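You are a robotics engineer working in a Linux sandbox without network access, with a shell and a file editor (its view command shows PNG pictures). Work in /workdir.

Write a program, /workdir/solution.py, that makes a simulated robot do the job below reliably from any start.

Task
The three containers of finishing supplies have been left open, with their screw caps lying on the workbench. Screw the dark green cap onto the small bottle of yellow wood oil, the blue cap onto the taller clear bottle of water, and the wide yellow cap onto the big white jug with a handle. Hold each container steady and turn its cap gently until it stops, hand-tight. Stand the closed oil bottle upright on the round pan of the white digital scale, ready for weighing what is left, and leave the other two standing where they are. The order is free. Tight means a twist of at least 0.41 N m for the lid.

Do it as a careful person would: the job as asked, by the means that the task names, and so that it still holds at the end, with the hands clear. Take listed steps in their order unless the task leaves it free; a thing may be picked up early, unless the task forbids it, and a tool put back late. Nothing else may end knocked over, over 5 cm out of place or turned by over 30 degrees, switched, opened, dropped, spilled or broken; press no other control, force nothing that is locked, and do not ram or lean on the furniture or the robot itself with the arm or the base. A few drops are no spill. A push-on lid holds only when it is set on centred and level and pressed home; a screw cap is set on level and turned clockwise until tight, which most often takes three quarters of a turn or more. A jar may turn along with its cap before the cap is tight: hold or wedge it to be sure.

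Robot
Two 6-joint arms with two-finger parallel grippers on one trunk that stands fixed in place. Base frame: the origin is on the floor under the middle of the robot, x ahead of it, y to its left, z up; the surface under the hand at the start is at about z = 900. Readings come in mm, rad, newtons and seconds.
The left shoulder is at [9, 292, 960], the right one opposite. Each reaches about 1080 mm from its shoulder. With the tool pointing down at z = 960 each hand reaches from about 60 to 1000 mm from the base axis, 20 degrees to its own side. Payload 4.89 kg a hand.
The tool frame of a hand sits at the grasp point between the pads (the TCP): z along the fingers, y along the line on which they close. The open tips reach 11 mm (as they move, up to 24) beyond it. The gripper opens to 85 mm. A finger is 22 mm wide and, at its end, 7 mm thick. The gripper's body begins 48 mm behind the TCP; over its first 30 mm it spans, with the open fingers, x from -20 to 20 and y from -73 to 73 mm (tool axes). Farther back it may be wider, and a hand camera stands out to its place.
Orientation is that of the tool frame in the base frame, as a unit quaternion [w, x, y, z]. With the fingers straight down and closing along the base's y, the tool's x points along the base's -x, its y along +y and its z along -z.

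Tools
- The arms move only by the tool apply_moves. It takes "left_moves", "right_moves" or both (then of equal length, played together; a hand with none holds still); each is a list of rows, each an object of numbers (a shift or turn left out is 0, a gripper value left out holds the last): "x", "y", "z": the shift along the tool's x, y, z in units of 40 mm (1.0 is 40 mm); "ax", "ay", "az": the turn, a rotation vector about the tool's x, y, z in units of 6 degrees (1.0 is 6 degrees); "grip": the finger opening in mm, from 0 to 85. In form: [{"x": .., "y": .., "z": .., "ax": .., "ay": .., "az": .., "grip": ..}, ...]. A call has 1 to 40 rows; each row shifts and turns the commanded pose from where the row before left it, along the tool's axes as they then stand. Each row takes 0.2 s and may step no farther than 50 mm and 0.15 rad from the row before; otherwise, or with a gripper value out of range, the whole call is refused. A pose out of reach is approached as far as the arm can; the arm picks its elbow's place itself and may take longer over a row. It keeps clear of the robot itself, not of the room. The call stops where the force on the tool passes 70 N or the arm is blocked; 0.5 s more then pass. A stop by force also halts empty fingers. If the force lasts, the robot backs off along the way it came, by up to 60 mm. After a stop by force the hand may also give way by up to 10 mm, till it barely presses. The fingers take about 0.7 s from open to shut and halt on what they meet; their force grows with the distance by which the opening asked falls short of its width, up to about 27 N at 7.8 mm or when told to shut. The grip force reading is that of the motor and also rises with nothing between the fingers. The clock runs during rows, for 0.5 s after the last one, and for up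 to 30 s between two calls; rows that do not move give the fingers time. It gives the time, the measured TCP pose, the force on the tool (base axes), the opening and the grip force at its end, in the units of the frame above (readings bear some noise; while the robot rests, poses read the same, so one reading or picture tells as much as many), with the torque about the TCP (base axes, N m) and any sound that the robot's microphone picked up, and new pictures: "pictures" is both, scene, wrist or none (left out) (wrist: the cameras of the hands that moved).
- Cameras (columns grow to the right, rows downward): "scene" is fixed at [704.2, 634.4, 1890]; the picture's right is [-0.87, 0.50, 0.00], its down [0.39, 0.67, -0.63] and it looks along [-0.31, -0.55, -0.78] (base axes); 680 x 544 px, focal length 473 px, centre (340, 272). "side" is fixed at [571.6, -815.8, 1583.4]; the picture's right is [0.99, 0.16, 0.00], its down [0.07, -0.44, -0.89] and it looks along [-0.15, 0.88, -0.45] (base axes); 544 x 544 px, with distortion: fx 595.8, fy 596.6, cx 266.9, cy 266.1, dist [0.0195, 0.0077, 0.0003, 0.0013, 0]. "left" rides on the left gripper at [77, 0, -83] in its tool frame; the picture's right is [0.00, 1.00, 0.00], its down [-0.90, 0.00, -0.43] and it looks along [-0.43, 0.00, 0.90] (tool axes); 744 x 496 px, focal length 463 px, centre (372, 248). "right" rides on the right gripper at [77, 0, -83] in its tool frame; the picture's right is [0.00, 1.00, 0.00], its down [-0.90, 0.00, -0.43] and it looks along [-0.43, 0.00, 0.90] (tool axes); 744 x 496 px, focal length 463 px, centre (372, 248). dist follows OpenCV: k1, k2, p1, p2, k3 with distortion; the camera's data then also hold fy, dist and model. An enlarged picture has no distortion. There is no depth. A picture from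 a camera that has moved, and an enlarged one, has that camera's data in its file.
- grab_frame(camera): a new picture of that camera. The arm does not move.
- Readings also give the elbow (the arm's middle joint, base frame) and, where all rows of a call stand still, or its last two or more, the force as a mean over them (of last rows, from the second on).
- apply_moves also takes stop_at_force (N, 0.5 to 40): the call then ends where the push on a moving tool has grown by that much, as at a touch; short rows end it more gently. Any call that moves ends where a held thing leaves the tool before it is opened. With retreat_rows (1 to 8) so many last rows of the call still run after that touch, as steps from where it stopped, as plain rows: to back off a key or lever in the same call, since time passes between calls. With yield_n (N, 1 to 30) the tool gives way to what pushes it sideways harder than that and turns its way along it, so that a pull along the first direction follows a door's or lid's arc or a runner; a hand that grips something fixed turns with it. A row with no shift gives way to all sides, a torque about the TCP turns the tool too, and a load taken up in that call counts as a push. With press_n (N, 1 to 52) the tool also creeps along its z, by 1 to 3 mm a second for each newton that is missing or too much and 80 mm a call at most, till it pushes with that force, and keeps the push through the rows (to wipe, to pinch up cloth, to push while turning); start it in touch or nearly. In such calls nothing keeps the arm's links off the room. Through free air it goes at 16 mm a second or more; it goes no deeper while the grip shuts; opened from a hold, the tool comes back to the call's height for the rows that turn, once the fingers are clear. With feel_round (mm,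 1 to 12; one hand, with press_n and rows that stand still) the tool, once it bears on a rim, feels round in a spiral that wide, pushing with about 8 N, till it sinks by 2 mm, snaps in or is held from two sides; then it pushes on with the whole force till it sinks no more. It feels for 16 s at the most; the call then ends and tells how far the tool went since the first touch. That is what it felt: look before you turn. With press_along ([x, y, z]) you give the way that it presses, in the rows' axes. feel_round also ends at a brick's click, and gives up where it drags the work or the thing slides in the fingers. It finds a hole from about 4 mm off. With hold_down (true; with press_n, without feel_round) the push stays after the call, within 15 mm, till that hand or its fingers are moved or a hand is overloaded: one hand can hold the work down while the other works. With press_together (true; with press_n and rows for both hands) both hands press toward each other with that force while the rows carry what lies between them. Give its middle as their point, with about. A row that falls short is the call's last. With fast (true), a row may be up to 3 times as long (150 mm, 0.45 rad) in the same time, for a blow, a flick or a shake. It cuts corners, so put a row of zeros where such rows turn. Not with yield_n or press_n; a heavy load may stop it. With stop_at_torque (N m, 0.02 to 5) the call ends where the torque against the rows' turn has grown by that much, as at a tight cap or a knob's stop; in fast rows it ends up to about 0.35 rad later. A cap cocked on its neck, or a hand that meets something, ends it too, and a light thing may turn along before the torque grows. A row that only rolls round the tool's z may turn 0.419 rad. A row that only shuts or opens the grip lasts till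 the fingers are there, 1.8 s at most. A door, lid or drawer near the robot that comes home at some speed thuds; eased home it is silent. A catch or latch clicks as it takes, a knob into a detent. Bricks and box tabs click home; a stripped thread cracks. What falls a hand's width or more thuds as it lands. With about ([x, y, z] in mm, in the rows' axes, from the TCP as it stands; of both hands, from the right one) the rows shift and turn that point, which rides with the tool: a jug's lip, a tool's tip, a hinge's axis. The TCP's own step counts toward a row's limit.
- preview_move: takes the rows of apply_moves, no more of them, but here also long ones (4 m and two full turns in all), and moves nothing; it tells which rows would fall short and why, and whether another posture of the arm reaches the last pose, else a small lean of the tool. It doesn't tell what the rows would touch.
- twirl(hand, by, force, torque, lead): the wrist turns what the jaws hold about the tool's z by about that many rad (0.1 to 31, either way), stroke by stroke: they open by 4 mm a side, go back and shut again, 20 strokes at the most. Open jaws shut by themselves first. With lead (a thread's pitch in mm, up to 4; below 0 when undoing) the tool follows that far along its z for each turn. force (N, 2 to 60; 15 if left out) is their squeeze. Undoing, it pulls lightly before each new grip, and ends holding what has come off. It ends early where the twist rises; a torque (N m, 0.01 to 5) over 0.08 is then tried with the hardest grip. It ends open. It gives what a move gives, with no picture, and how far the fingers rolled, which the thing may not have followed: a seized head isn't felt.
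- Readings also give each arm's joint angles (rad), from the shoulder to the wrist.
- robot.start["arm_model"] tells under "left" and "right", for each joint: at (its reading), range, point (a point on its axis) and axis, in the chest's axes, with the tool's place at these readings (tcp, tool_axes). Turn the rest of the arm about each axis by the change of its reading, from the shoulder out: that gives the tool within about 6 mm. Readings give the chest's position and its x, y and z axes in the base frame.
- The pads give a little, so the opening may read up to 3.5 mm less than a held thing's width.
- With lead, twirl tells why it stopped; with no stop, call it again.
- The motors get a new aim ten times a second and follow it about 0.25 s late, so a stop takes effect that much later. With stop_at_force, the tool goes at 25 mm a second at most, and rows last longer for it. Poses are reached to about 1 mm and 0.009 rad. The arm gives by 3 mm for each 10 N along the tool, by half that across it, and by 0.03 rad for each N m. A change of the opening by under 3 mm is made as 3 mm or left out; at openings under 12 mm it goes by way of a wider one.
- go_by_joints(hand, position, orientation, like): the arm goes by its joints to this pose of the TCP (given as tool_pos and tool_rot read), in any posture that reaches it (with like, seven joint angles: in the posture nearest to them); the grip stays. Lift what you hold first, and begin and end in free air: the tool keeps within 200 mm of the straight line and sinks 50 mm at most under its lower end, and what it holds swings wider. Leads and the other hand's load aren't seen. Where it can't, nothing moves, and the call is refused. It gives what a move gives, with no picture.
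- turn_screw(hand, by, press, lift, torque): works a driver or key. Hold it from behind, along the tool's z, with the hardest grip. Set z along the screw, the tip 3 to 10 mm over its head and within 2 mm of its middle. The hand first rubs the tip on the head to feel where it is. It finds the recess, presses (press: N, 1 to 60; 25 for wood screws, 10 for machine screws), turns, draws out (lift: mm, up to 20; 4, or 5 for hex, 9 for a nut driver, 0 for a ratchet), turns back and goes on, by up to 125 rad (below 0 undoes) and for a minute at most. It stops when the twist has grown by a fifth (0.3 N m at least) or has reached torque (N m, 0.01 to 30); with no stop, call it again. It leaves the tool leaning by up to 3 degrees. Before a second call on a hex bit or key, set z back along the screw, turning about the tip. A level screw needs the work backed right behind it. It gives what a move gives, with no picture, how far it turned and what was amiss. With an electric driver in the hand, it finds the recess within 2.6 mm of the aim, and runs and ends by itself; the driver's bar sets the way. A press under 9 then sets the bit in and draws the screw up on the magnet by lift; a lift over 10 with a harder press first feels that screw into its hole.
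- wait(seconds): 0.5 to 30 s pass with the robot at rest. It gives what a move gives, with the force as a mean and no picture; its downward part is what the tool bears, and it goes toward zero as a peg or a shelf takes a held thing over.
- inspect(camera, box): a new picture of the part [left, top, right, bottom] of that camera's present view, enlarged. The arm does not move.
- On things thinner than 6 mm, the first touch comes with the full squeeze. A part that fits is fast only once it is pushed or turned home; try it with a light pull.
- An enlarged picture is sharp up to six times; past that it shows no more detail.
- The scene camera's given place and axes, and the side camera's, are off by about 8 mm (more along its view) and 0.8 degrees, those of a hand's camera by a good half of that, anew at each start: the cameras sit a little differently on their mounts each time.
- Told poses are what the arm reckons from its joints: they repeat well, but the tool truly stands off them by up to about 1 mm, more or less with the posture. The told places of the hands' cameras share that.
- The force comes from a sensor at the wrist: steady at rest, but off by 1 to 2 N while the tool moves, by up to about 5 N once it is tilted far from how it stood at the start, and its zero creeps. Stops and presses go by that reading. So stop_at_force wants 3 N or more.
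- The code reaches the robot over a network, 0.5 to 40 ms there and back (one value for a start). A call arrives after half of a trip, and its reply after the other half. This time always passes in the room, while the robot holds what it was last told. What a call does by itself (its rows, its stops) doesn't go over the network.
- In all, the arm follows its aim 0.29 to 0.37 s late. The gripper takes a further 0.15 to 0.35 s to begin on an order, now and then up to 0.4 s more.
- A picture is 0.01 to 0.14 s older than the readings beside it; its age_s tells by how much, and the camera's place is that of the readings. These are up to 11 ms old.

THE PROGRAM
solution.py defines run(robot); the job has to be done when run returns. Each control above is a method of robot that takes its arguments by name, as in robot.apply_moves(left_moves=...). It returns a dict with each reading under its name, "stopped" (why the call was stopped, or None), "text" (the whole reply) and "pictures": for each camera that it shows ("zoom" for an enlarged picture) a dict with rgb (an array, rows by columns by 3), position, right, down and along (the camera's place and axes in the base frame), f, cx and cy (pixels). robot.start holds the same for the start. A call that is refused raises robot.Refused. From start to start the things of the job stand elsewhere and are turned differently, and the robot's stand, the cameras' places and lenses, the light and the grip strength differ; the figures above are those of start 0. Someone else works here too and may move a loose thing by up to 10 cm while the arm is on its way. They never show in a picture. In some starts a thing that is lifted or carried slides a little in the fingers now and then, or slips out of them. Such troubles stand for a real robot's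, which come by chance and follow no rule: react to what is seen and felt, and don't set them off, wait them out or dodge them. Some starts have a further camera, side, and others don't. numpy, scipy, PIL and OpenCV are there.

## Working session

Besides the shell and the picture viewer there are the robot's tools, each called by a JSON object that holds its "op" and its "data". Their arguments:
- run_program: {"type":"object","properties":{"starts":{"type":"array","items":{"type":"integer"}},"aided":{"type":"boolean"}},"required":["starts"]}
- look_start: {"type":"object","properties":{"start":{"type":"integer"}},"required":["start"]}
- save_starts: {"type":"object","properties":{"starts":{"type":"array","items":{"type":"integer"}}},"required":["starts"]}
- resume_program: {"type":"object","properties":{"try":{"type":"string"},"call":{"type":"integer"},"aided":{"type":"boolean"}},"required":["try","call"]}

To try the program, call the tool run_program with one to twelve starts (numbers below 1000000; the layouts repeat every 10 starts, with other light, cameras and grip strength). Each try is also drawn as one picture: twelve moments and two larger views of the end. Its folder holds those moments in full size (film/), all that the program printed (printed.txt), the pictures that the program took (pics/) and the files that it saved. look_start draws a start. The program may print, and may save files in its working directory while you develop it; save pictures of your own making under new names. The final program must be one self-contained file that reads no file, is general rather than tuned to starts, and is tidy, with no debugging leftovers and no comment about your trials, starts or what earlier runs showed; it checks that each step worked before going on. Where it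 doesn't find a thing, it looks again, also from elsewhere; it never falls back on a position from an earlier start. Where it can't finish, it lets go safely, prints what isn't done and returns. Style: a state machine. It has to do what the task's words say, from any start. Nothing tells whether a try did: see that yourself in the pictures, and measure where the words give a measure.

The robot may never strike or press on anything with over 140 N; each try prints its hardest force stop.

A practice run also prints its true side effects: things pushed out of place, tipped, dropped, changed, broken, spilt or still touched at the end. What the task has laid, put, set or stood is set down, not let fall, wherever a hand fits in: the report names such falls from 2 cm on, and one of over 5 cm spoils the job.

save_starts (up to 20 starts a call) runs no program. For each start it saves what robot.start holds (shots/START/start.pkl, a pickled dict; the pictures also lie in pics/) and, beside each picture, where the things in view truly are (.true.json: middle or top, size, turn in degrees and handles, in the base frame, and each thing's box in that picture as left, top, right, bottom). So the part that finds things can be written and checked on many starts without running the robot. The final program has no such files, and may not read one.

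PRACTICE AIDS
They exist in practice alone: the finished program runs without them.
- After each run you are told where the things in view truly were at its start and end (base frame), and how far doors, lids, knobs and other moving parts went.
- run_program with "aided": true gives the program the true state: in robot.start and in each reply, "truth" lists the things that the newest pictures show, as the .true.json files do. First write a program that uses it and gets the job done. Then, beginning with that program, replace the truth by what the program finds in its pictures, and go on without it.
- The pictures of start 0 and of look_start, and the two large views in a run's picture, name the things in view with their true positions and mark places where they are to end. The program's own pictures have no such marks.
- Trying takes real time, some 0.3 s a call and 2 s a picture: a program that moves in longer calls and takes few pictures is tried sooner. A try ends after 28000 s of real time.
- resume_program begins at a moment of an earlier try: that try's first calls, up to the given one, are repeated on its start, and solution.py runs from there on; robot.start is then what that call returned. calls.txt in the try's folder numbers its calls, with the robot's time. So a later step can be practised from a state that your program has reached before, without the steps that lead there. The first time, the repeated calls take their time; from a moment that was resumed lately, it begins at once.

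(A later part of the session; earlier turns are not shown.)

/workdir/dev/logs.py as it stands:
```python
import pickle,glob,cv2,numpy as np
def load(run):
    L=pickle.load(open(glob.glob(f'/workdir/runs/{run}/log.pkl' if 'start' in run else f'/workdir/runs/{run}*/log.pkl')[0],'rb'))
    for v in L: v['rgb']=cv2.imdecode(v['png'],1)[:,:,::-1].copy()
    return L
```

```bash
cd /workdir/dev; grep -n "set_cap" ../runs/023_start66/trace.txt | sed -n 8,24p | cut -c1-130; python ev.py 023_start66 | grep -n "set_cap\|tighten" ; grep -n "set_cap" ../runs/022_start56/trace.txt | tail -22 | cut -c1-130;  python ev.py 022_start56 | tail -24
```

```text
291:564.9 l move<set_cap n3 p[587.6, 163.8, 1092.2] q6 -0.003 F[-0.1, -0.2, 0.2] T-0.01 w48.4/0.1  
399:768.5 r travel<set_cap n7 p[626.6, -103.5, 1158.8] q6 -1.045 F[-0.6, 0.3, 0.8] T0.01 w33.2/34.5  
400:769.4 r move<travel<set_cap n1 p[625.6, -103.7, 1157.8] q6 -1.047 F[-1.0, -0.1, 0.1] T0.0 w33.2/34.9  
401:770.4 r move<travel<set_cap n1 p[626.3, -103.7, 1139.4] q6 -1.047 F[-1.9, 0.7, 1.2] T0.03 w33.2/35.3  
402:771.7 r move<set_cap n3 p[625.9, -103.5, 1122.1] q6 -1.047 F[-1.1, 0.0, 0.8] T0.0 w33.2/34.7  
403:773.6 r lower<set_cap n12 p[626.3, -104.1, 1111.6] q6 -1.047 F[0.2, -0.6, 1.3] T0.02 w33.2/34.7 stopped in row 7 (right hand):
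404:790.9 r set_cap n5 p[627.3, -98.2, 1112.2] q6 -1.012 F[-0.6, -9.3, 8.8] T-0.04 w33.2/34.7   {'the right tool went since the fi
405:807.8 r set_cap n5 p[623.1, -106.1, 1112.0] q6 -1.059 F[2.6, -0.2, 7.2] T-0.03 w33.2/34.8   {'the right tool went since the fi
450:896.7 r travel<set_cap n7 p[627.6, -101.2, 1159.0] q6 -1.049 F[-1.0, 0.2, 1.3] T0.01 w33.6/34.6  
451:897.6 r move<travel<set_cap n1 p[626.5, -101.3, 1158.2] q6 -1.047 F[-0.9, 0.1, 0.7] T0.02 w33.6/34.6  
452:898.5 r move<travel<set_cap n1 p[627.1, -100.5, 1138.3] q6 -1.047 F[-0.7, 0.2, 0.5] T0.01 w33.6/35.0  
453:899.9 r move<set_cap n2 p[626.7, -101.4, 1123.1] q6 -1.049 F[-1.2, 0.7, 0.7] T0.01 w33.6/34.2  
454:902.5 r lower<set_cap n12 p[627.6, -101.4, 1103.5] q6 -1.047 F[0.1, -1.1, 1.5] T0.02 w33.6/34.1 stopped in row 10 (right hand)
455:903.8 r grip<set_cap n1 p[627.6, -101.4, 1103.6] q6 -1.047 F[-0.2, -0.4, 1.6] T0.02 w48.4/0.0  
456:905.1 r move<set_cap n3 p[627.2, -101.6, 1131.2] q6 -1.047 F[-1.5, -0.9, -0.3] T0.0 w48.4/0.1  
533:1037.8 r travel<set_cap n2 p[564.7, -378.1, 1238.8] q6 -1.052 F[-0.9, 0.2, 0.7] T0.0 w47.2/34.4  
534:1038.8 r move<travel<set_cap n1 p[564.7, -377.9, 1238.9] q6 -1.047 F[-0.7, -0.1, -0.1] T0.0 w47.2/34.3  
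47:46 l [613, 170, 1127] set_cap oil?[588, 163]
48:47 l [588, 163, 1092] tighten oil?[588, 163]
62:61 r [648, -91, 1166] set_cap wat?[626, -104]
70:69 r [650, -88, 1166] set_cap wat?[627, -101]
71:70 r [627, -101, 1132] tighten wat?[629, -101]
79:78 r [578, -356, 1249] set_cap jug?[565, -378]
80:79 r [566, -378, 1205] tighten jug?[565, -378]
129:233.6 r move<set_cap n3 p[591.2, 163.5, 1091.6] q6 -0.522 F[0.5, 0.0, -0.5] T-0.03 w47.6/0.0  
257:475.5 l travel<set_cap n9 p[624.8, -100.5, 1158.6] q6 1.569 F[0.1, 0.1, -0.1] T0.01 w33.6/22.5  
258:476.4 l move<travel<set_cap n1 p[625.9, -100.8, 1158.8] q6 1.571 F[0.2, 0.3, 0.4] T0.0 w33.6/23.2  
259:477.4 l move<travel<set_cap n2 p[624.8, -101.5, 1138.5] q6 1.569 F[0.6, -0.8, 0.9] T0.01 w33.6/23.0  
260:478.7 l move<set_cap n3 p[625.6, -100.8, 1122.7] q6 1.571 F[0.3, -0.6, 0.3] T0.01 w33.6/21.7  
261:481.3 l lower<set_cap n12 p[625.3, -102.0, 1104.6] q6 1.573 F[0.7, -0.4, 0.9] T0.03 w33.6/23.2 stopped in row 10 (left hand): 
262:482.3 l grip<set_cap n1 p[625.2, -102.0, 1104.7] q6 1.573 F[-0.1, 0.0, 0.8] T0.02 w47.6/0.1  
263:483.6 l move<set_cap n3 p[626.2, -101.4, 1132.3] q6 1.571 F[0.3, -0.6, 0.3] T-0.03 w47.6/0.1  
383:693.4 r travel<set_cap n12 p[565.4, -377.6, 1238.2] q6 -1.307 F[0.5, -0.4, 0.3] T0.01 w47.2/22.8  
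384:694.2 r move<travel<set_cap n1 p[565.3, -377.7, 1239.0] q6 -1.309 F[0.4, -0.5, 0.2] T0.0 w47.2/22.5  
385:695.3 r move<travel<set_cap n2 p[565.1, -377.9, 1218.5] q6 -1.309 F[0.8, 0.0, 0.5] T-0.01 w47.2/22.7  
386:696.5 r move<set_cap n3 p[565.4, -378.2, 1202.8] q6 -1.309 F[0.6, -0.5, 0.3] T0.02 w47.2/23.2  
387:698.2 r lower<set_cap n15 p[565.1, -378.2, 1193.5] q6 -1.311 F[0.6, -0.3, 1.0] T0.01 w47.2/23.0 stopped in row 6 (right hand):
388:715.5 r set_cap n5 p[562.7, -382.4, 1193.5] q6 -1.321 F[3.6, -2.3, 9.0] T0.0 w47.2/22.8   {'the right tool went since the firs
389:732.4 r set_cap n5 p[561.3, -388.7, 1193.3] q6 -1.335 F[3.4, -2.0, 8.5] T0.0 w47.2/22.5   {'the right tool went since the firs
563:1065.9 r travel<set_cap n2 p[564.9, -377.3, 1238.8] q6 -1.044 F[1.8, 0.1, 0.1] T-0.01 w47.6/22.6  
564:1066.7 r move<travel<set_cap n1 p[566.1, -377.2, 1238.7] q6 -1.044 F[2.0, 0.1, 0.2] T0.0 w47.6/22.5  
565:1067.8 r move<travel<set_cap n2 p[566.4, -377.4, 1217.5] q6 -1.051 F[2.0, -0.1, 0.2] T0.0 w47.6/22.7  
566:1069.1 r move<set_cap n2 p[565.2, -377.8, 1203.1] q6 -1.045 F[1.5, -1.0, 0.6] T0.0 w47.6/23.1  
567:1072.2 r lower<set_cap n15 p[565.7, -377.3, 1178.4] q6 -1.044 F[1.6, 0.5, 1.1] T0.03 w47.6/22.6 stopped in row 13 (right hand)
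568:1073.5 r grip<set_cap n1 p[565.7, -377.3, 1178.3] q6 -1.044 F[1.1, 0.0, 0.6] T0.02 w61.6/0.1  
569:1074.8 r move<set_cap n3 p[565.5, -377.3, 1206.0] q6 -1.044 F[1.3, -0.1, -0.3] T-0.03 w61.6/0.0  
65 r [521, -230, 1350] look_over -sca -oil wat(0.4,0.5) jug(0.9,0.2)y1 yelC(0.5,1.2)
66 l [650, 330, 1350] look_over sca(-0.2,1.1) oil(0.4,0.5)
67 r [461, -196, 1016] fetch_cap yelC(1.6,1.0)
68 r [521, -231, 1350] look_over -sca -oil wat(0.3,0.8) jug(0.4,0.1)y-1 yelC(0.2,0.3)
69 l [650, 330, 1350] look_over sca(-0.7,1.1) oil(-0.1,0.7)
70 r [459, -107, 1015] fetch_cap yelC(-0.1,-0.6)
71 r [459, -107, 1016] fetch_cap yelC(-0.1,-0.5)
72 r [520, -330, 1350] look_over -sca -oil wat(-0.1,0.3) jug(0.5,0.6)y0 yelC?[430, -164]
73 l [650, 330, 1350] look_over sca(-0.4,1.1) oil(-0.0,0.6)
74 r [430, -164, 1015] fetch_cap yelC(1.1,0.4)
75 r [520, -230, 1350] look_over -sca -oil wat(0.2,0.9) jug(0.5,0.6)y-1 yelC(0.8,1.3)
76 l [650, 330, 1349] look_over sca(-0.5,1.3) oil(-0.1,0.7)
77 r [460, -107, 1015] fetch_cap yelC(0.9,0.4)
78 r [520, -230, 1350] look_over -sca -oil wat(0.4,0.7) jug(0.8,0.1)y-1 yelC?[459, -47]
79 l [651, 330, 1350] look_over sca(-0.9,1.3) oil(-0.1,0.9)
80 r [459, -47, 1001] fetch_cap yelC(0.7,1.1)
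81 r [459, -47, 959] fetch_cap yelC(1.2,1.5)
82 r [578, -356, 1250] ready_hold jug(0.4,0.7)y0
83 r [578, -356, 1250] ready_hold jug(0.8,0.7)y1
84 r [578, -356, 1250] set_cap jug(0.6,0.7)y1
85 r [565, -377, 1205] tighten jug(0.3,0.4)y1
86 r [565, -378, 1243] let_go jug(0.1,0.4)y1
87 r [590, -230, 1350] look_over -sca -oil wat(0.2,0.5) jug(0.1,-0.8)y1
88 l [650, 331, 1350] look_over sca(-0.4,0.8) oil(-0.0,0.5)
```

```bash
cd /workdir/dev; wc -l p*.py; cat build.sh; cat p1_model.py
```

```text
  263 p1_model.py
  423 p2_plan.py
   19 p3_truth.py
  108 p3a_view.py
  180 p3b_find.py
   84 p3c_eyes.py
  107 p4_hands.py
  464 p5_job.py
   17 probe.py
 1665 total
#!/bin/sh
cd /workdir/dev; cat p1_model.py p2_plan.py p3a_view.py p3b_find.py p3c_eyes.py p4_hands.py p5_job.py "$@" > ../solution.py; python -m py_compile ../solution.py && wc -l ../solution.py
"""Screw the caps onto the oil bottle, the water bottle and the jug, then stand the oil on the scale.

One hand holds a container while the other sets its cap on and turns it to its stop.
Things are found in the hand cameras' pictures, and every move is checked against a model
of both arms and of what stands on the bench. Lengths are in mm, in the base frame.
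"""
import functools
import heapq
import itertools
from dataclasses import dataclass, replace

import cv2
import numpy as np
from scipy.optimize import least_squares
from scipy.spatial.distance import cdist
from scipy.spatial.transform import Rotation

HANDS = ("left", "right")
UP = np.array([0.0, 0.0, 1.0])
BENCH = 900.0
OPEN = 85.0
THREAD = 3.3      # how far a cap sinks as it is screwed down
CAP_GRASP = 25.5  # height of the TCP over the rim of a cap that it holds
TOP_UP, ON_SIDE, TOP_DOWN = range(3)  # how a cap lies, in quarter turns from the right way up


class Setback(Exception):
    """A step did not work out; the job goes on from a safe state."""


# ---------------------------------------------------------------- the things of the job

@dataclass
class Mark:
    """A level circle by which a thing is seen: a thin ring, or the top of a solid with a wall of that depth."""
    colour: str
    radius: float
    height: float
    wall: float = None


@dataclass(eq=False)
class Thing:
    """Something on the bench. Each block is (offset along it, half length, half width, rounding, top)."""
    name: str
    radius: float
    height: float
    blocks: tuple
    top: Mark
    xy: np.ndarray = None
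    foot: float = BENCH
    yaw: float = 0.0

    def mark(self):
        return self.top

    def shape(self):
        return self.blocks

    def at(self, height):
        return np.array([*self.xy, self.foot + height])

    def spot(self, along, across, height):
        return self.at(height) + turn(self.yaw) @ [along, across, 0.0]


@dataclass(eq=False)
class Cap(Thing):
    depth: float = 0.0       # how far it sinks over the neck before the thread takes
    stop_twist: float = 0.0  # a twist (N m) that only the thread's end stop gives
    fallen: bool = False     # whether it has ever slipped out, and so may lie any way up
    lie: int = TOP_UP        # on its side, its top faces toward yaw

    def shape(self):
        return ((0, self.height / 2, self.radius, 0, 2 * self.radius),) if self.lie == ON_SIDE else self.blocks

    def top_way(self):
        angle = self.lie * np.pi / 2
        return turn(self.yaw) @ [np.sin(angle), 0.0, np.cos(angle)]

    def middle(self, lie):
        """The height of its middle over the bench when it lies this way."""
        return self.radius if lie == ON_SIDE else self.height / 2


@dataclass(eq=False)
class Container(Thing):
    cap: Cap = None
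    handle: float = 0.0      # from the neck to the upright bar of a handle
    grip_heights: tuple = ()
    twist: float = 0.0       # what its cap has been tightened to (N m)
    closed: bool = False

    def mark(self):
        seat = self.height - self.cap.depth - (THREAD if self.twist else 0.0)
        return replace(self.cap.top, height=seat + self.cap.top.height) if self.closed else self.top


def round_blocks(*steps):
    return tuple((0.0, 0.0, 0.0, radius, top) for radius, top in steps)


def make_things():
    """The oil bottle, the water bottle, the jug and the scale, not yet located."""
    green = Cap("dark green cap", 17, 16, round_blocks((17, 16)), Mark("green", 16.6, 15.5, 15.5), depth=9.5, stop_twist=0.58)
    blue = Cap("blue cap", 17, 16, round_blocks((17, 16)), Mark("blue", 16.6, 15.5, 15.5), depth=9.5, stop_twist=0.58)
    yellow = Cap("yellow cap", 24, 22, round_blocks((24, 22)), Mark("yellow", 22.8, 20.5, 20.5), depth=16, stop_twist=0.92)
    oil = Container("oil bottle", 30, 148, round_blocks((30, 104), (25, 116), (17, 152)),
                    Mark("green ring", 15.2, 131), cap=green, grip_heights=(58, 72))
    water = Container("water bottle", 37, 188, round_blocks((37, 138), (31, 149), (24, 160), (17, 192)),
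                      Mark("blue ring", 15.2, 171), cap=blue, grip_heights=(85, 105))
    jug = Container("jug", 12, 268, ((-28, 42, 44, 15, 210), (-14, 38, 30, 15, 226), (0, 0, 0, 38, 246),
                                     (0, 0, 0, 24, 272), (50, 20, 44, 15, 142), (48, 21, 0, 12, 232)),
                    Mark("dark", 21, 255, 10), cap=yellow, handle=69, grip_heights=(180,))
    scale = Thing("scale", 73, 37, round_blocks((165, 38)), Mark("white", 73, 37, 0))
    return oil, water, jug, scale


# ---------------------------------------------------------------- poses and the arms' model

def turn(yaw):
    cos, sin = np.cos(yaw), np.sin(yaw)
    return np.array([[cos, -sin, 0.0], [sin, cos, 0.0], [0.0, 0.0, 1.0]])


def wrapped(angle):
    return (angle + np.pi) % (2 * np.pi) - np.pi


def aimed(azimuth, dip, camera_up=False):
    """Tool axes with the fingers pointing toward azimuth, dipped below the level, closing level."""
    z = turn(azimuth) @ [np.cos(dip), 0.0, -np.sin(dip)]
    y = turn(azimuth) @ [0.0, -1.0 if camera_up else 1.0, 0.0]
    return np.column_stack([np.cross(y, z), y, z])


def downward(azimuth):
    """Tool axes with the fingers straight down and the camera looking toward azimuth."""
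    return aimed(azimuth, np.pi / 2)


def other(hand):
    return HANDS[1 - HANDS.index(hand)]


@functools.lru_cache(maxsize=None)
def hand_spheres(opening):
    """The gripper as rows of x, y, z, radius in the tool frame; the first PADS of them are its pads."""
    tip = np.interp(opening, [0, 34, 48, 60, 74, 85], [24, 23, 21.5, 19, 15, 11])
    half = opening / 2
    rows = [(x, side * (half + 6.5), tip - back, 7)
            for side in (-1, 1) for x in (-4.5, 4.5) for back in (6, 15, 25, 35)]
    for side, t in itertools.product((-1, 1), np.linspace(0, 1, 4)):
        outer = (1 - t) * np.array([half + 22, tip - 52]) + t * np.array([53 + 0.12 * opening, -63 - 0.3 * opening])
        inner = (1 - t) * np.array([half + 7, tip - 45]) + t * np.array([13, -80])
        rows += [(0, side * outer[0], outer[1], 14)] + [(x, side * inner[0], inner[1], 9) for x in (-11, 11)]
    rows += [(x, y, -60, 12) for x in (-8, 8) for y in (-15, 0, 15)]
    rows += [(0, -18, -84, 26), (0, 18, -84, 26), (0, 0, -118, 39), (0, 0, -145, 40)]
    rows += [(82, 0, -100, 22), (55, 0, -115, 10)]
    rows += [(-42, y, z, 15) for y in (-7, 7) for z in (-94, -114)]
    return np.array(rows, float)


PADS = 16
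HAND = len(hand_spheres(OPEN))
FOREARM, ELBOW, SHOULDER, LOAD = HAND + np.array([11, 19, 29, 32])  # where each part begins among an arm's spheres


class Arm:
    """Kinematics of one arm, elbow up and wrist unflipped; the left is the mirror image of the right."""
    UPPER, FORE, SIDEWAYS, WRIST, TOOL = 425.0, 392.0, 134.0, 100.0, 242.0
    # Swinging outward any farther would bring the shoulder to the bench's edge, and bending, the hand to its wrist.
    LOW = np.array([-0.36, -0.75, 0.30, -1.05, 0.33, -2.95])
    HIGH = np.array([1.60, 1.45, 2.70, 4.60, 2.485, 2.95])
    LEVERS = np.array([900.0, 900.0, 600.0, 350.0, 300.0, 110.0])

    def __init__(self, hand, start):
        self.mirror = np.array([1.0, -1.0 if hand == "left" else 1.0, 1.0])
        self.base = (np.array(start["chest position"]) + start["arm_model"][hand]["point"][0]) * self.mirror

    def links(self, joints):
        """For rows of joint angles: the TCPs, the tool axes and the links as (from, to, radius, count)."""
        swing, lift, elbow, pitch, bend, roll = np.atleast_2d(joints).T[:, :, None]
        ahead = np.cos(swing) * [1, 0, 0] + np.sin(swing) * [0, 1, 0]
        inward = np.cross(UP, ahead)
        upper = np.sin(lift) * ahead + np.cos(lift) * UP
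        fore = np.sin(lift + elbow) * ahead + np.cos(lift + elbow) * UP
        link = np.cos(lift + elbow - pitch) * ahead - np.sin(lift + elbow - pitch) * UP
        z = np.cos(bend) * inward + np.sin(bend) * np.cross(inward, link)
        x = -np.cos(roll) * link - np.sin(roll) * np.cross(z, link)
        shoulder, knee = self.base + 138 * inward, self.base + self.UPPER * upper
        wrist1 = knee + self.FORE * fore
        wrist2 = wrist1 + self.SIDEWAYS * inward
        wrist3 = wrist2 + self.WRIST * link
        links = [(wrist3 - 25 * z, wrist3 + 70 * z, 42, 4),
                 (wrist2 - 22 * link, wrist2 + 55 * link, 44, 3),
                 (wrist1, wrist1 + 90 * inward, 45, 4),
                 (knee + 7 * inward + 45 * fore, wrist1 + 7 * inward - 40 * fore, 44, 8),
                 (knee, knee + 160 * inward, 76, 4),
                 (shoulder + 110 * upper, shoulder + 375 * upper, 70, 6),
                 (shoulder - 138 * inward, shoulder, 90, 3)]
        axes = np.stack([x, np.cross(z, x), z], axis=2) * np.outer(self.mirror, self.mirror)
        return (wrist3 + self.TOOL * z) * self.mirror, axes, links

    def outreach(self, joints):
        """For rows of joint angles, how far the wrist is out from the shoulder's upright axis."""
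        _, lift, elbow, pitch, _, _ = np.atleast_2d(joints).T
        return self.UPPER * np.sin(lift) + self.FORE * np.sin(lift + elbow) + self.WRIST * np.cos(lift + elbow - pitch)

    def spheres(self, joints, opening, load=()):
        """Centres (one set for each row of joints) and radii: of the hand, the wrist, the arm and the load."""
        tcp, axes, links = self.links(joints)
        carried = np.vstack([hand_spheres(opening), *load])
        placed = tcp[:, None] + carried[:, :3] @ axes.transpose(0, 2, 1)
        along = [np.linspace(a, b, count, axis=1) * self.mirror for a, b, _, count in links]
        radii = [np.full(count, radius) for _, _, radius, count in links]
        return (np.concatenate([placed[:, :HAND], *along, placed[:, HAND:]], axis=1),
                np.concatenate([carried[:HAND, 3], *radii, carried[HAND:, 3]]))

    def joints(self, position, axes):
        """The joint angles for a tool pose, or None where it is out of reach."""
        x, z = axes[:, 0] * self.mirror, axes[:, 2] * self.mirror
        wrist3 = position * self.mirror - self.TOOL * z - self.base
        distance = np.hypot(*wrist3[:2])
        if distance < 1.5 * self.SIDEWAYS:
            return None
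        swing = np.arctan2(wrist3[1], wrist3[0]) - np.arcsin(self.SIDEWAYS / distance)
        ahead = np.array([np.cos(swing), np.sin(swing), 0.0])
        bend = np.arccos(np.clip(z[1] * ahead[0] - z[0] * ahead[1], -1, 1))
        slope = np.arctan2(-z @ ahead, -z[2])
        link = np.cos(slope) * ahead - np.sin(slope) * UP
        wrist1 = wrist3 - self.WRIST * link
        out, up = wrist1 @ ahead, wrist1[2]
        cosine = (out ** 2 + up ** 2 - self.UPPER ** 2 - self.FORE ** 2) / (2 * self.UPPER * self.FORE)
        elbow = np.arccos(np.clip(cosine, -1, 1))
        lift = np.arctan2(out, up) - np.arctan2(self.FORE * np.sin(elbow), self.UPPER + self.FORE * np.cos(elbow))
        inward = np.array([-ahead[1], ahead[0], 0.0])
        across = np.cos(bend) * (-np.sin(slope) * ahead - np.cos(slope) * UP) - np.sin(bend) * inward
        roll = np.arctan2(-x @ across, -x @ link)
        joints = np.array([swing, lift, elbow, lift + elbow - slope, bend, roll])
        return joints if np.all((joints >= self.LOW) & (joints <= self.HIGH)) else None


def poses_between(start, end, count):
    """count poses on the straight way from one pose to another, both included."""
    twist = Rotation.from_matrix(start[1].T @ end[1]).as_rotvec()
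    return [(start[0] + t * (end[0] - start[0]), start[1] @ Rotation.from_rotvec(t * twist).as_matrix())
            for t in np.linspace(0, 1, count)]


def separation(start, end):
    """Distance and angle between two poses."""
    return np.linalg.norm(end[0] - start[0]), Rotation.from_matrix(start[1].T @ end[1]).magnitude()


def raised(pose, height):
    return pose[0] + height * UP, pose[1]


def backed(pose, distance):
    return pose[0] - distance * pose[1][:, 2], pose[1]
```

```bash
cd /workdir/dev; cat p5_job.py
```

```text
# ---------------------------------------------------------------- the job

TIGHT = 0.41  # N m
FIRM = 0.18   # from this twist on, the cap is in the last part of its thread
MAX_SETBACKS = 16
MAX_PLANS = 40


class Job:
    """The state machine: each state is a method that returns the next one."""

    def __init__(self, robot):
        self.robot = robot
        self.oil, self.water, self.jug, self.scale = make_things()
        self.containers = (self.oil, self.water, self.jug)
        self.things = [self.scale, *self.containers, *(container.cap for container in self.containers)]
        self.planner = Planner(robot.start, self.things, self.scale)
        self.hands = Hands(robot, self.planner)
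        self.eyes = Eyes(self.hands)
        self.resume = self.survey  # the state from which the job goes on after a setback
        self.container = None      # the one being worked on
        self.capping = None        # the plan for it; None while its cap is only being moved or turned over
        self.turners = HANDS       # the hands that could turn its cap
        self.pick = None           # how its cap is taken
        self.cap_held = False
        self.at_neck = False       # whether the turning hand is down at the container's neck
        self.hold = None           # the hold on the container, from the moment that the hand closes in
        self.lifted = False        # whether the oil bottle is off the bench
        self.setbacks = []
        self.plans = 0

    def run(self):
        state = self.survey
        while state is not None:
            try:
                state = state()
            except (Setback, self.robot.Refused) as trouble:
                print(f"Setback in {state.__name__}: {trouble}")
                self.planner.vary(3 * min(self.setbacks.count(str(trouble)), 3))
                self.setbacks.append(str(trouble))
                if state == self.give_up:
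                    break
                state = self.recover if len(self.setbacks) < MAX_SETBACKS + 3 else self.give_up
        for line in self.not_done() or ["Done: all three caps are tight and the oil bottle stands on the scale."]:
            print(line)

    def oil_placed(self):
        return self.oil.foot > BENCH and np.linalg.norm(self.oil.xy - self.scale.xy) < 25

    def not_done(self):
        lines = [f"Not done: the {c.cap.name} is not tight on the {c.name}." for c in self.containers if c.twist < TIGHT]
        return lines + ([] if self.oil_placed() else ["Not done: the oil bottle does not stand on the scale's pan."])

    # ---- looking

    def update(self, thing, view, close=False):
        """Finds a thing in a view; returns how far it is from where it was thought to be, or None."""
        found = close and self.eyes.confirm(thing, view) or self.eyes.locate(thing, view)
        if isinstance(thing, Cap) and thing.fallen:
            found = self.eyes.locate_fallen(thing, view, found and found[0])
            thing.lie = found[2] if found else thing.lie
        if not found:
            return None
        shift = np.inf if thing.xy is None else np.linalg.norm(found[0] - thing.xy) + 60 * abs(wrapped(found[1] - thing.yaw))
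        thing.xy, thing.yaw = found[:2]
        return shift

    def look_at(self, hand, thing):
        """A close look at a thing that should be in view; returns how far it has moved."""
        shift = self.update(thing, self.eyes.view(hand), close=True)
        if shift is None:
            raise Setback(f"the {thing.name} is not to be seen")
        return shift

    def view_from(self, hand, pose):
        self.hands.travel(hand, pose)
        return self.eyes.view(hand)

    def watch(self, hand, thing, coming=None):
        """Brings a hand's camera to where it sees a thing well, clear of a hold that the other hand is about to take."""
        context = self.hands.context(hand)
        if coming is not None:
            arm = self.planner.arms[coming.hand]
            centres, radii = arm.spheres([arm.joints(*coming.pose), arm.joints(*coming.ready)], coming.opening)
            context["partner"] = np.vstack([context["partner"][0][0], *centres]), np.hstack([context["partner"][1], radii, radii])
        pose = self.planner.viewpoint(hand, thing, **context)
        if pose is None:
            raise Setback(f"the {hand} hand can't get a view of the {thing.name}")
        self.hands.travel(hand, pose)

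    def rest(self):
        for hand in sorted(HANDS, key=lambda hand: -self.hands.pose(hand)[0][2]):
            self.hands.travel(hand, self.planner.rest(hand))
            if self.hands.opening(hand) < OPEN - 3:
                self.hands.grip(hand, OPEN)

    def look_over(self):
        """Finds everything anew, from as many places as it takes; returns what it did not find."""
        search = Search(self.planner, [t for t in self.things if not any(t is c.cap and c.closed for c in self.containers)])
        for _ in range(14):
            hand, pose = search.next_lookout({hand: self.hands.pose(hand) for hand in HANDS})
            self.hands.travel(other(hand), self.planner.rest(other(hand)))
            view = self.view_from(hand, pose)
            search.found([thing for thing in search.wanted() if self.update(thing, view) is not None])
            if not search.wanted():
                break
        self.rest()
        return search.wanted()

    # ---- holding a container

    def ready_hold(self, hold, replan, watcher=None):
        """Brings a hand to the container's side, anew if that is moved meanwhile. A watcher's camera or its own tells."""
        container = self.container
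        for _ in range(4):
            if hold is None:
                raise Setback(f"no way to hold the {container.name}")
            along = container.handle if hold.closed else -container.handle
            planned_at = container.spot(along, 0, 0)
            if watcher:
                self.watch(watcher, container, hold)
            if not watcher or self.look_at(watcher, container) < 10:
                if abs(self.hands.opening(hold.hand) - hold.opening) > 3:
                    self.hands.grip(hold.hand, hold.opening)
                self.hands.travel(hold.hand, hold.ready)
                if self.look_at(watcher or hold.hand, container) < 7:
                    shift = container.spot(along, 0, 0) - planned_at
                    hold.pose, hold.ready = ((pose[0] + shift, pose[1]) for pose in (hold.pose, hold.ready))
                    return hold
                self.hands.travel(hold.hand, self.planner.rest(hold.hand))
            hold = replan()
        raise Setback(f"the {container.name} does not stay in place")

    def take_hold(self, hold):
        hands, hand = self.hands, hold.hand
        hands.move(hand, hold.ready, within=1.0)
        self.hold = hold
        hands.move(hand, hold.pose, step=5, stop_at_force=6, within=1.2)
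        if hold.closed:
            if abs(hands.grip(hand, 0) - hold.closed) > 6:
                raise Setback(f"the fingers missed the {self.container.name}")
            return
        before = hands.force(hand)[2]
        if not hands.lower(hand, 25):
            raise Setback(f"the hand did not meet the {self.container.name}")
        down = [float(part) for part in hands.pose(hand)[1].T @ -UP]
        hands.play(hand, [{}] * 8, press_n=22, press_along=down, hold_down=True)
        if hands.force(hand)[2] - before < 12:
            raise Setback(f"the hand does not bear on the {self.container.name}")

    def let_go_of_cap(self):
        """Leaves the cap on the neck, or takes it up again if it has not gone on."""
        hands, hand = self.hands, self.capping.hand
        if not self.cap_held:
            hands.grip(hand, 2 * self.container.cap.radius + 14)
        self.at_neck = False
        hands.move(hand, raised(hands.pose(hand), WATCH_HEIGHT), step=15)

    def let_go_of_container(self):
        hands, hold = self.hands, self.hold
        if hold.closed:
            hands.grip(hold.hand, hold.opening)
        else:
            hands.toward(hold.hand, raised(hands.pose(hold.hand), 15), step=4)
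        self.hold = None
        position, axes = hands.pose(hold.hand)
        way_back = axes @ hold.pose[1].T @ (hold.ready[0] - hold.pose[0])
        hands.move(hold.hand, (position + way_back, axes), step=10)

    # ---- states

    def survey(self):
        """Learns how each hand's camera sits on its mount, from high over the bench and from close by."""
        self.rest()
        for hand in HANDS:
            poses = [(self.planner.rest(hand)[0], downward(azimuth)) for azimuth in np.radians((55, -55, 0))]
            self.eyes.calibrate(hand, [self.view_from(hand, pose) for pose in poses])
        missing = self.look_over()
        if any(thing.xy is None for thing in (self.scale, *self.containers)):
            raise Setback("not found: " + ", ".join(thing.name for thing in missing))
        self.planner.used = [thing.xy for thing in self.things if thing is not self.scale and thing.xy is not None]
        for hand in HANDS:
            poses = self.planner.free_spot(hand, 100, np.radians((-50, 0, 50))) or []
            self.eyes.calibrate(hand, [self.view_from(hand, pose) for pose in poses])
            self.rest()
        self.resume = self.choose
        return self.choose

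    def choose(self):
        """Looks the bench over, and picks the next thing that can be done as things now stand."""
        if len(self.setbacks) >= MAX_SETBACKS or self.plans >= MAX_PLANS:
            return None
        missing = self.look_over()
        for container in self.containers:
            self.container = container
            if container in missing or container.cap in missing:
                continue
            if container.twist < TIGHT:
                state = self.plan_capping()
                if state is not None:
                    return state
            elif container is self.oil and not self.oil_placed() and self.scale not in missing:
                self.plans += 1
                if self.planner.carrying(container):
                    return self.take_bottle
        for thing in missing:
            self.think_again(thing)
        if self.not_done():
            raise Setback("not found: " + ", ".join(t.name for t in missing) if missing else "no way to go on")
        return None

    def think_again(self, thing):
        """What isn't found may look otherwise than was thought: tipped over, open or closed, on or off the scale."""
        if isinstance(thing, Cap):
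            thing.fallen = True
        elif thing in self.containers and thing.twist < TIGHT:
            thing.closed, thing.cap.fallen = not thing.closed, True
        elif thing is self.oil:
            thing.foot = BENCH if thing.foot > BENCH else BENCH + self.scale.height

    def plan_capping(self):
        """Plans the hold and the turning, and returns the state to begin with, or None if there is no way."""
        container, cap, planner = self.container, self.container.cap, self.planner
        self.plans += 1
        place, cap.xy = cap.xy, None
        plans = [plan for plan in (planner.capping(container, [hand]) for hand in HANDS) if plan]
        cap.xy = None if container.closed else place
        if not plans or self.plans > MAX_PLANS:
            return None
        self.turners = [plan.hand for plan in plans]
        if container.closed:
            self.capping = max(plans, key=lambda plan: plan.score)
            return self.steady_container
        direct = [(plan, planner.cap_pick(cap, [plan.hand], UPRIGHT)) for plan in plans if cap.lie == TOP_UP]
        self.capping, self.pick = max((pair for pair in direct if pair[1]), default=(None, None),
                                      key=lambda pair: pair[0].score + pair[1].score)
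        if cap.lie != TOP_UP:
            self.pick = planner.cap_pick(cap, HANDS, TIPPING)
        self.pick = self.pick or planner.cap_pick(cap, HANDS, LEANING)
        return self.pick and self.fetch_cap

    def plan_anew(self):
        self.rest()
        return self.plan_capping() or self.choose

    def fetch_cap(self):
        """Takes the cap off the bench, having seen from above where it lies and which way up."""
        hands, hand, cap = self.hands, self.pick.hand, self.container.cap
        (offset, axes), lie = self.pick.taken, cap.lie

        def short_of_cap(distance):
            return backed((cap.at(0) + offset, axes), distance)

        hands.grip(hand, 2 * cap.radius + 18)
        if self.capping:
            hands.travel(hand, short_of_cap(75))
        else:
            self.watch(hand, cap)
        if self.look_at(hand, cap) > 7 or cap.lie != lie:
            return self.plan_anew
        if not self.capping:
            hands.travel(hand, short_of_cap(75))
        hands.move(hand, short_of_cap(cap.height + 12), step=15, stop_at_force=6)
        if self.capping and self.look_at(hand, cap) > 7:
            return self.plan_anew
        hands.move(hand, short_of_cap(0), step=5, stop_at_force=6, within=0.9)
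        if abs(hands.grip(hand, 0) - 2 * cap.radius) > 4:
            hands.grip(hand, 2 * cap.radius + 18)
            raise Setback(f"the fingers missed the {cap.name}")
        self.cap_held, cap.xy = True, None
        hands.load[hand] = [(*axes.T @ (cap.middle(lie) * UP - offset), cap.radius + 2)]
        hands.move(hand, backed(hands.pose(hand), 75), step=15)
        return self.steady_container if self.capping else self.put_cap_down

    def put_cap_down(self):
        """Lays the cap down in the open, tipped by a quarter turn if that is what it was taken for."""
        hands, hand, cap = self.hands, self.pick.hand, self.container.cap
        context = dict(hands.context(hand), opening=2 * cap.radius + 18, load=())
        place = self.planner.cap_place(cap, self.pick, hands.pose(hand)[0][:2], self.turners, **context)
        if place is None:
            raise Setback(f"no place to put the {cap.name} down")
        pose, laid = place
        hands.travel(hand, backed(raised(pose, 14), 80))
        hands.move(hand, raised(pose, 14), step=15)
        self.check_cap_held()
        hands.lower(hand, 15)
        hands.grip(hand, 2 * cap.radius + 18)
        self.cap_held, hands.load[hand] = False, []
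        cap.xy, cap.yaw, cap.lie = laid.xy, laid.yaw, laid.lie
        hands.move(hand, backed(raised(pose, 14), 80), step=15)
        self.rest()
        return self.choose

    def check_cap_held(self):
        cap = self.container.cap
        if abs(self.hands.opening(self.pick.hand) - 2 * cap.radius) > 4:
            raise Setback(f"the {cap.name} has slipped out")

    def steady_container(self):
        def replan():
            plan = self.planner.capping(self.container, [hand])
            self.capping = plan or self.capping
            return plan and plan.hold

        hand = self.capping.hand
        self.take_hold(self.ready_hold(self.capping.hold, replan, hand))
        return self.set_cap if self.cap_held else self.tighten

    def over_neck(self, height=0.0):
        pose = self.planner.over_neck(self.capping.hand, self.container, self.capping.first_roll, height)
        if pose is None:
            raise Setback(f"the neck of the {self.container.name} is out of reach")
        return pose

    def set_cap(self):
        """Lowers the cap over the neck, feeling for it where the cap meets the rim, and lets it sit."""
        hands, hand, container = self.hands, self.capping.hand, self.container
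        cap = container.cap
        if self.look_at(hand, container) > 8:
            raise Setback(f"the {container.name} was pushed aside")
        self.check_cap_held()
        seat = self.over_neck()
        hands.travel(hand, raised(seat, cap.depth + 25))
        self.at_neck = True
        hands.move(hand, raised(seat, cap.depth + 9), step=8, stop_at_force=6)
        if not hands.lower(hand, cap.depth + 20):
            raise Setback(f"the {cap.name} did not meet the neck")
        seated = max(seat[0][2] + 1.5, hands.pose(hand)[0][2] - 0.7 * cap.depth)
        for reach in (5, 8, None):
            self.check_cap_held()
            if hands.pose(hand)[0][2] < seated:
                break
            if reach is None:
                cap.fallen = True
                raise Setback(f"the {cap.name} does not go over the neck")
            hands.play(hand, [{}] * 5, press_n=8, feel_round=reach)
        hands.grip(hand, 2 * cap.radius + 14)
        container.closed, self.cap_held, hands.load[hand] = True, False, []
        hands.move(hand, raised(hands.pose(hand), 28), step=10)
        return self.tighten

    def tighten(self):
        """Centres the fingers on the cap and turns it stroke by stroke, at last in small steps, up to its stop."""
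        hands, hand, container, plan = self.hands, self.capping.hand, self.container, self.capping
        cap = container.cap
        if abs(hands.opening(hand) - 2 * cap.radius - 14) > 3:
            hands.grip(hand, 2 * cap.radius + 14)
        hands.travel(hand, self.over_neck(28))
        self.at_neck = True
        if self.look_at(hand, container) > 8:
            raise Setback(f"the {cap.name} does not sit on the neck")
        start = self.over_neck()
        hands.move(hand, start, step=7, stop_at_force=6, within=0.9)
        firm_turn, peak = 0.0, 0.0
        for _ in range(20):
            zero = hands.twist(hand)
            if abs(hands.grip(hand, 0) - 2 * cap.radius) > 4:
                raise Setback(f"the fingers lost the {cap.name}")
            while (left := np.degrees(plan.last_roll - hands.joints(hand)[5]) * np.sign(plan.last_roll - plan.first_roll)) > 2:
                if peak < FIRM:
                    count = 1 + int(left / 7)
                    stopped = hands.play(hand, [{"az": float(left / count / 6)}] * count, press_n=6, stop_at_torque=FIRM)
                    peak = FIRM if stopped else hands.twist(hand) - zero
                    continue
                step = 2.4 if peak < 0.7 * cap.stop_twist else 1.0
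                hands.play(hand, [{"az": step / 6}], press_n=3)
                twist = hands.twist(hand) - zero
                peak = max(peak, twist)
                firm_turn += step if twist > FIRM else 0.0
                if twist > cap.stop_twist or firm_turn > 45:
                    container.twist = peak
                    return self.let_go
            start = np.array([*start[0][:2], hands.pose(hand)[0][2] + 0.5]), start[1]
            hands.grip(hand, 2 * cap.radius + 14)
            hands.toward(hand, raised(hands.pose(hand), 2))
            hands.move(hand, start, within=1.0)
        raise Setback(f"the {cap.name} does not get tight")

    def let_go(self):
        self.let_go_of_cap()
        self.let_go_of_container()
        self.look_at(self.capping.hand, self.container)
        print(f"The {self.container.cap.name} is on the {self.container.name}, at {self.container.twist:.2f} N m.")
        self.planner.vary(0)
        self.rest()
        return self.choose

    def take_bottle(self):
        self.take_hold(self.ready_hold(self.planner.carrying(self.oil), lambda: self.planner.carrying(self.oil)))
        return self.carry_bottle

    def bottle_held(self):
        return abs(self.hands.opening(self.hold.hand) - self.hold.closed) < 6

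    def carry_bottle(self):
        """Carries the bottle low to the scale, feels for the bench there to know where its foot is, and lifts it over."""
        hands, hand = self.hands, self.hold.hand
        way = self.planner.carry_way(self.hold, self.oil, hands.context(hand)["partner"])
        if way is None:
            raise Setback("no free way to the scale")
        *low, beside, over = way[1]
        self.lifted = True
        for pose in low:
            hands.move(hand, pose, step=20)
        if not self.bottle_held() or not hands.lower(hand, self.oil.foot - BENCH + 30):
            raise Setback("the oil bottle has slipped out")
        slid = hands.pose(hand)[0][2] - (self.hold.pose[0][2] - self.oil.foot + BENCH)
        hands.move(hand, raised(beside, slid), step=20)
        if (self.update(self.scale, self.eyes.view(hand)) or 0) > 12:
            raise Setback("the scale has moved")
        hands.move(hand, raised(over, slid), step=20)
        return self.set_down

    def set_down(self):
        if not self.bottle_held() or not self.hands.lower(self.hold.hand, 22):
            raise Setback("the oil bottle did not meet the pan")
        self.leave_bottle()
        self.rest()
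        return self.choose

    def leave_bottle(self):
        """Lets go of the oil bottle, and reckons from the hand's pose where it stands."""
        position, axes = self.hands.pose(self.hold.hand)
        self.oil.xy = (position + axes @ self.hold.pose[1].T @ (self.oil.at(0) - self.hold.pose[0]))[:2]
        self.oil.foot = BENCH + self.scale.height * (np.linalg.norm(self.oil.xy - self.scale.xy) < self.scale.radius)
        self.lifted = False
        self.let_go_of_container()

    def recover(self):
        """Puts down and lets go of whatever is held, and brings the hands clear."""
        hands = self.hands
        if self.cap_held and abs(hands.grip(self.pick.hand, 0) - 2 * self.container.cap.radius) > 4:
            cap, hand = self.container.cap, self.pick.hand
            cap.xy, cap.lie, cap.fallen = hands.pose(hand)[0][:2], TOP_UP, True
            self.cap_held, hands.load[hand] = False, []
        if self.at_neck:
            self.let_go_of_cap()
        if self.lifted:
            if abs(hands.grip(self.hold.hand, 0) - self.hold.closed) < 6:
                hands.lower(self.hold.hand, 70)
            self.leave_bottle()
        if self.hold:
            self.let_go_of_container()
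        if self.cap_held:
            hands.travel(other(self.pick.hand), self.planner.rest(other(self.pick.hand)))
            return self.put_cap_down
        self.rest()
        return self.resume if len(self.setbacks) < MAX_SETBACKS else None

    def give_up(self):
        """Lowers what is still held right where it is, opens the fingers and draws them back."""
        hands = self.hands
        for hand in HANDS:
            if hands.load[hand] or self.lifted and hand == self.hold.hand:
                hands.lower(hand, hands.pose(hand)[0][2] - BENCH)
            hands.grip(hand, OPEN)
            hands.toward(hand, backed(hands.pose(hand), 70), step=10, stop_at_force=6)
        return None


def run(robot):
    Job(robot).run()
```

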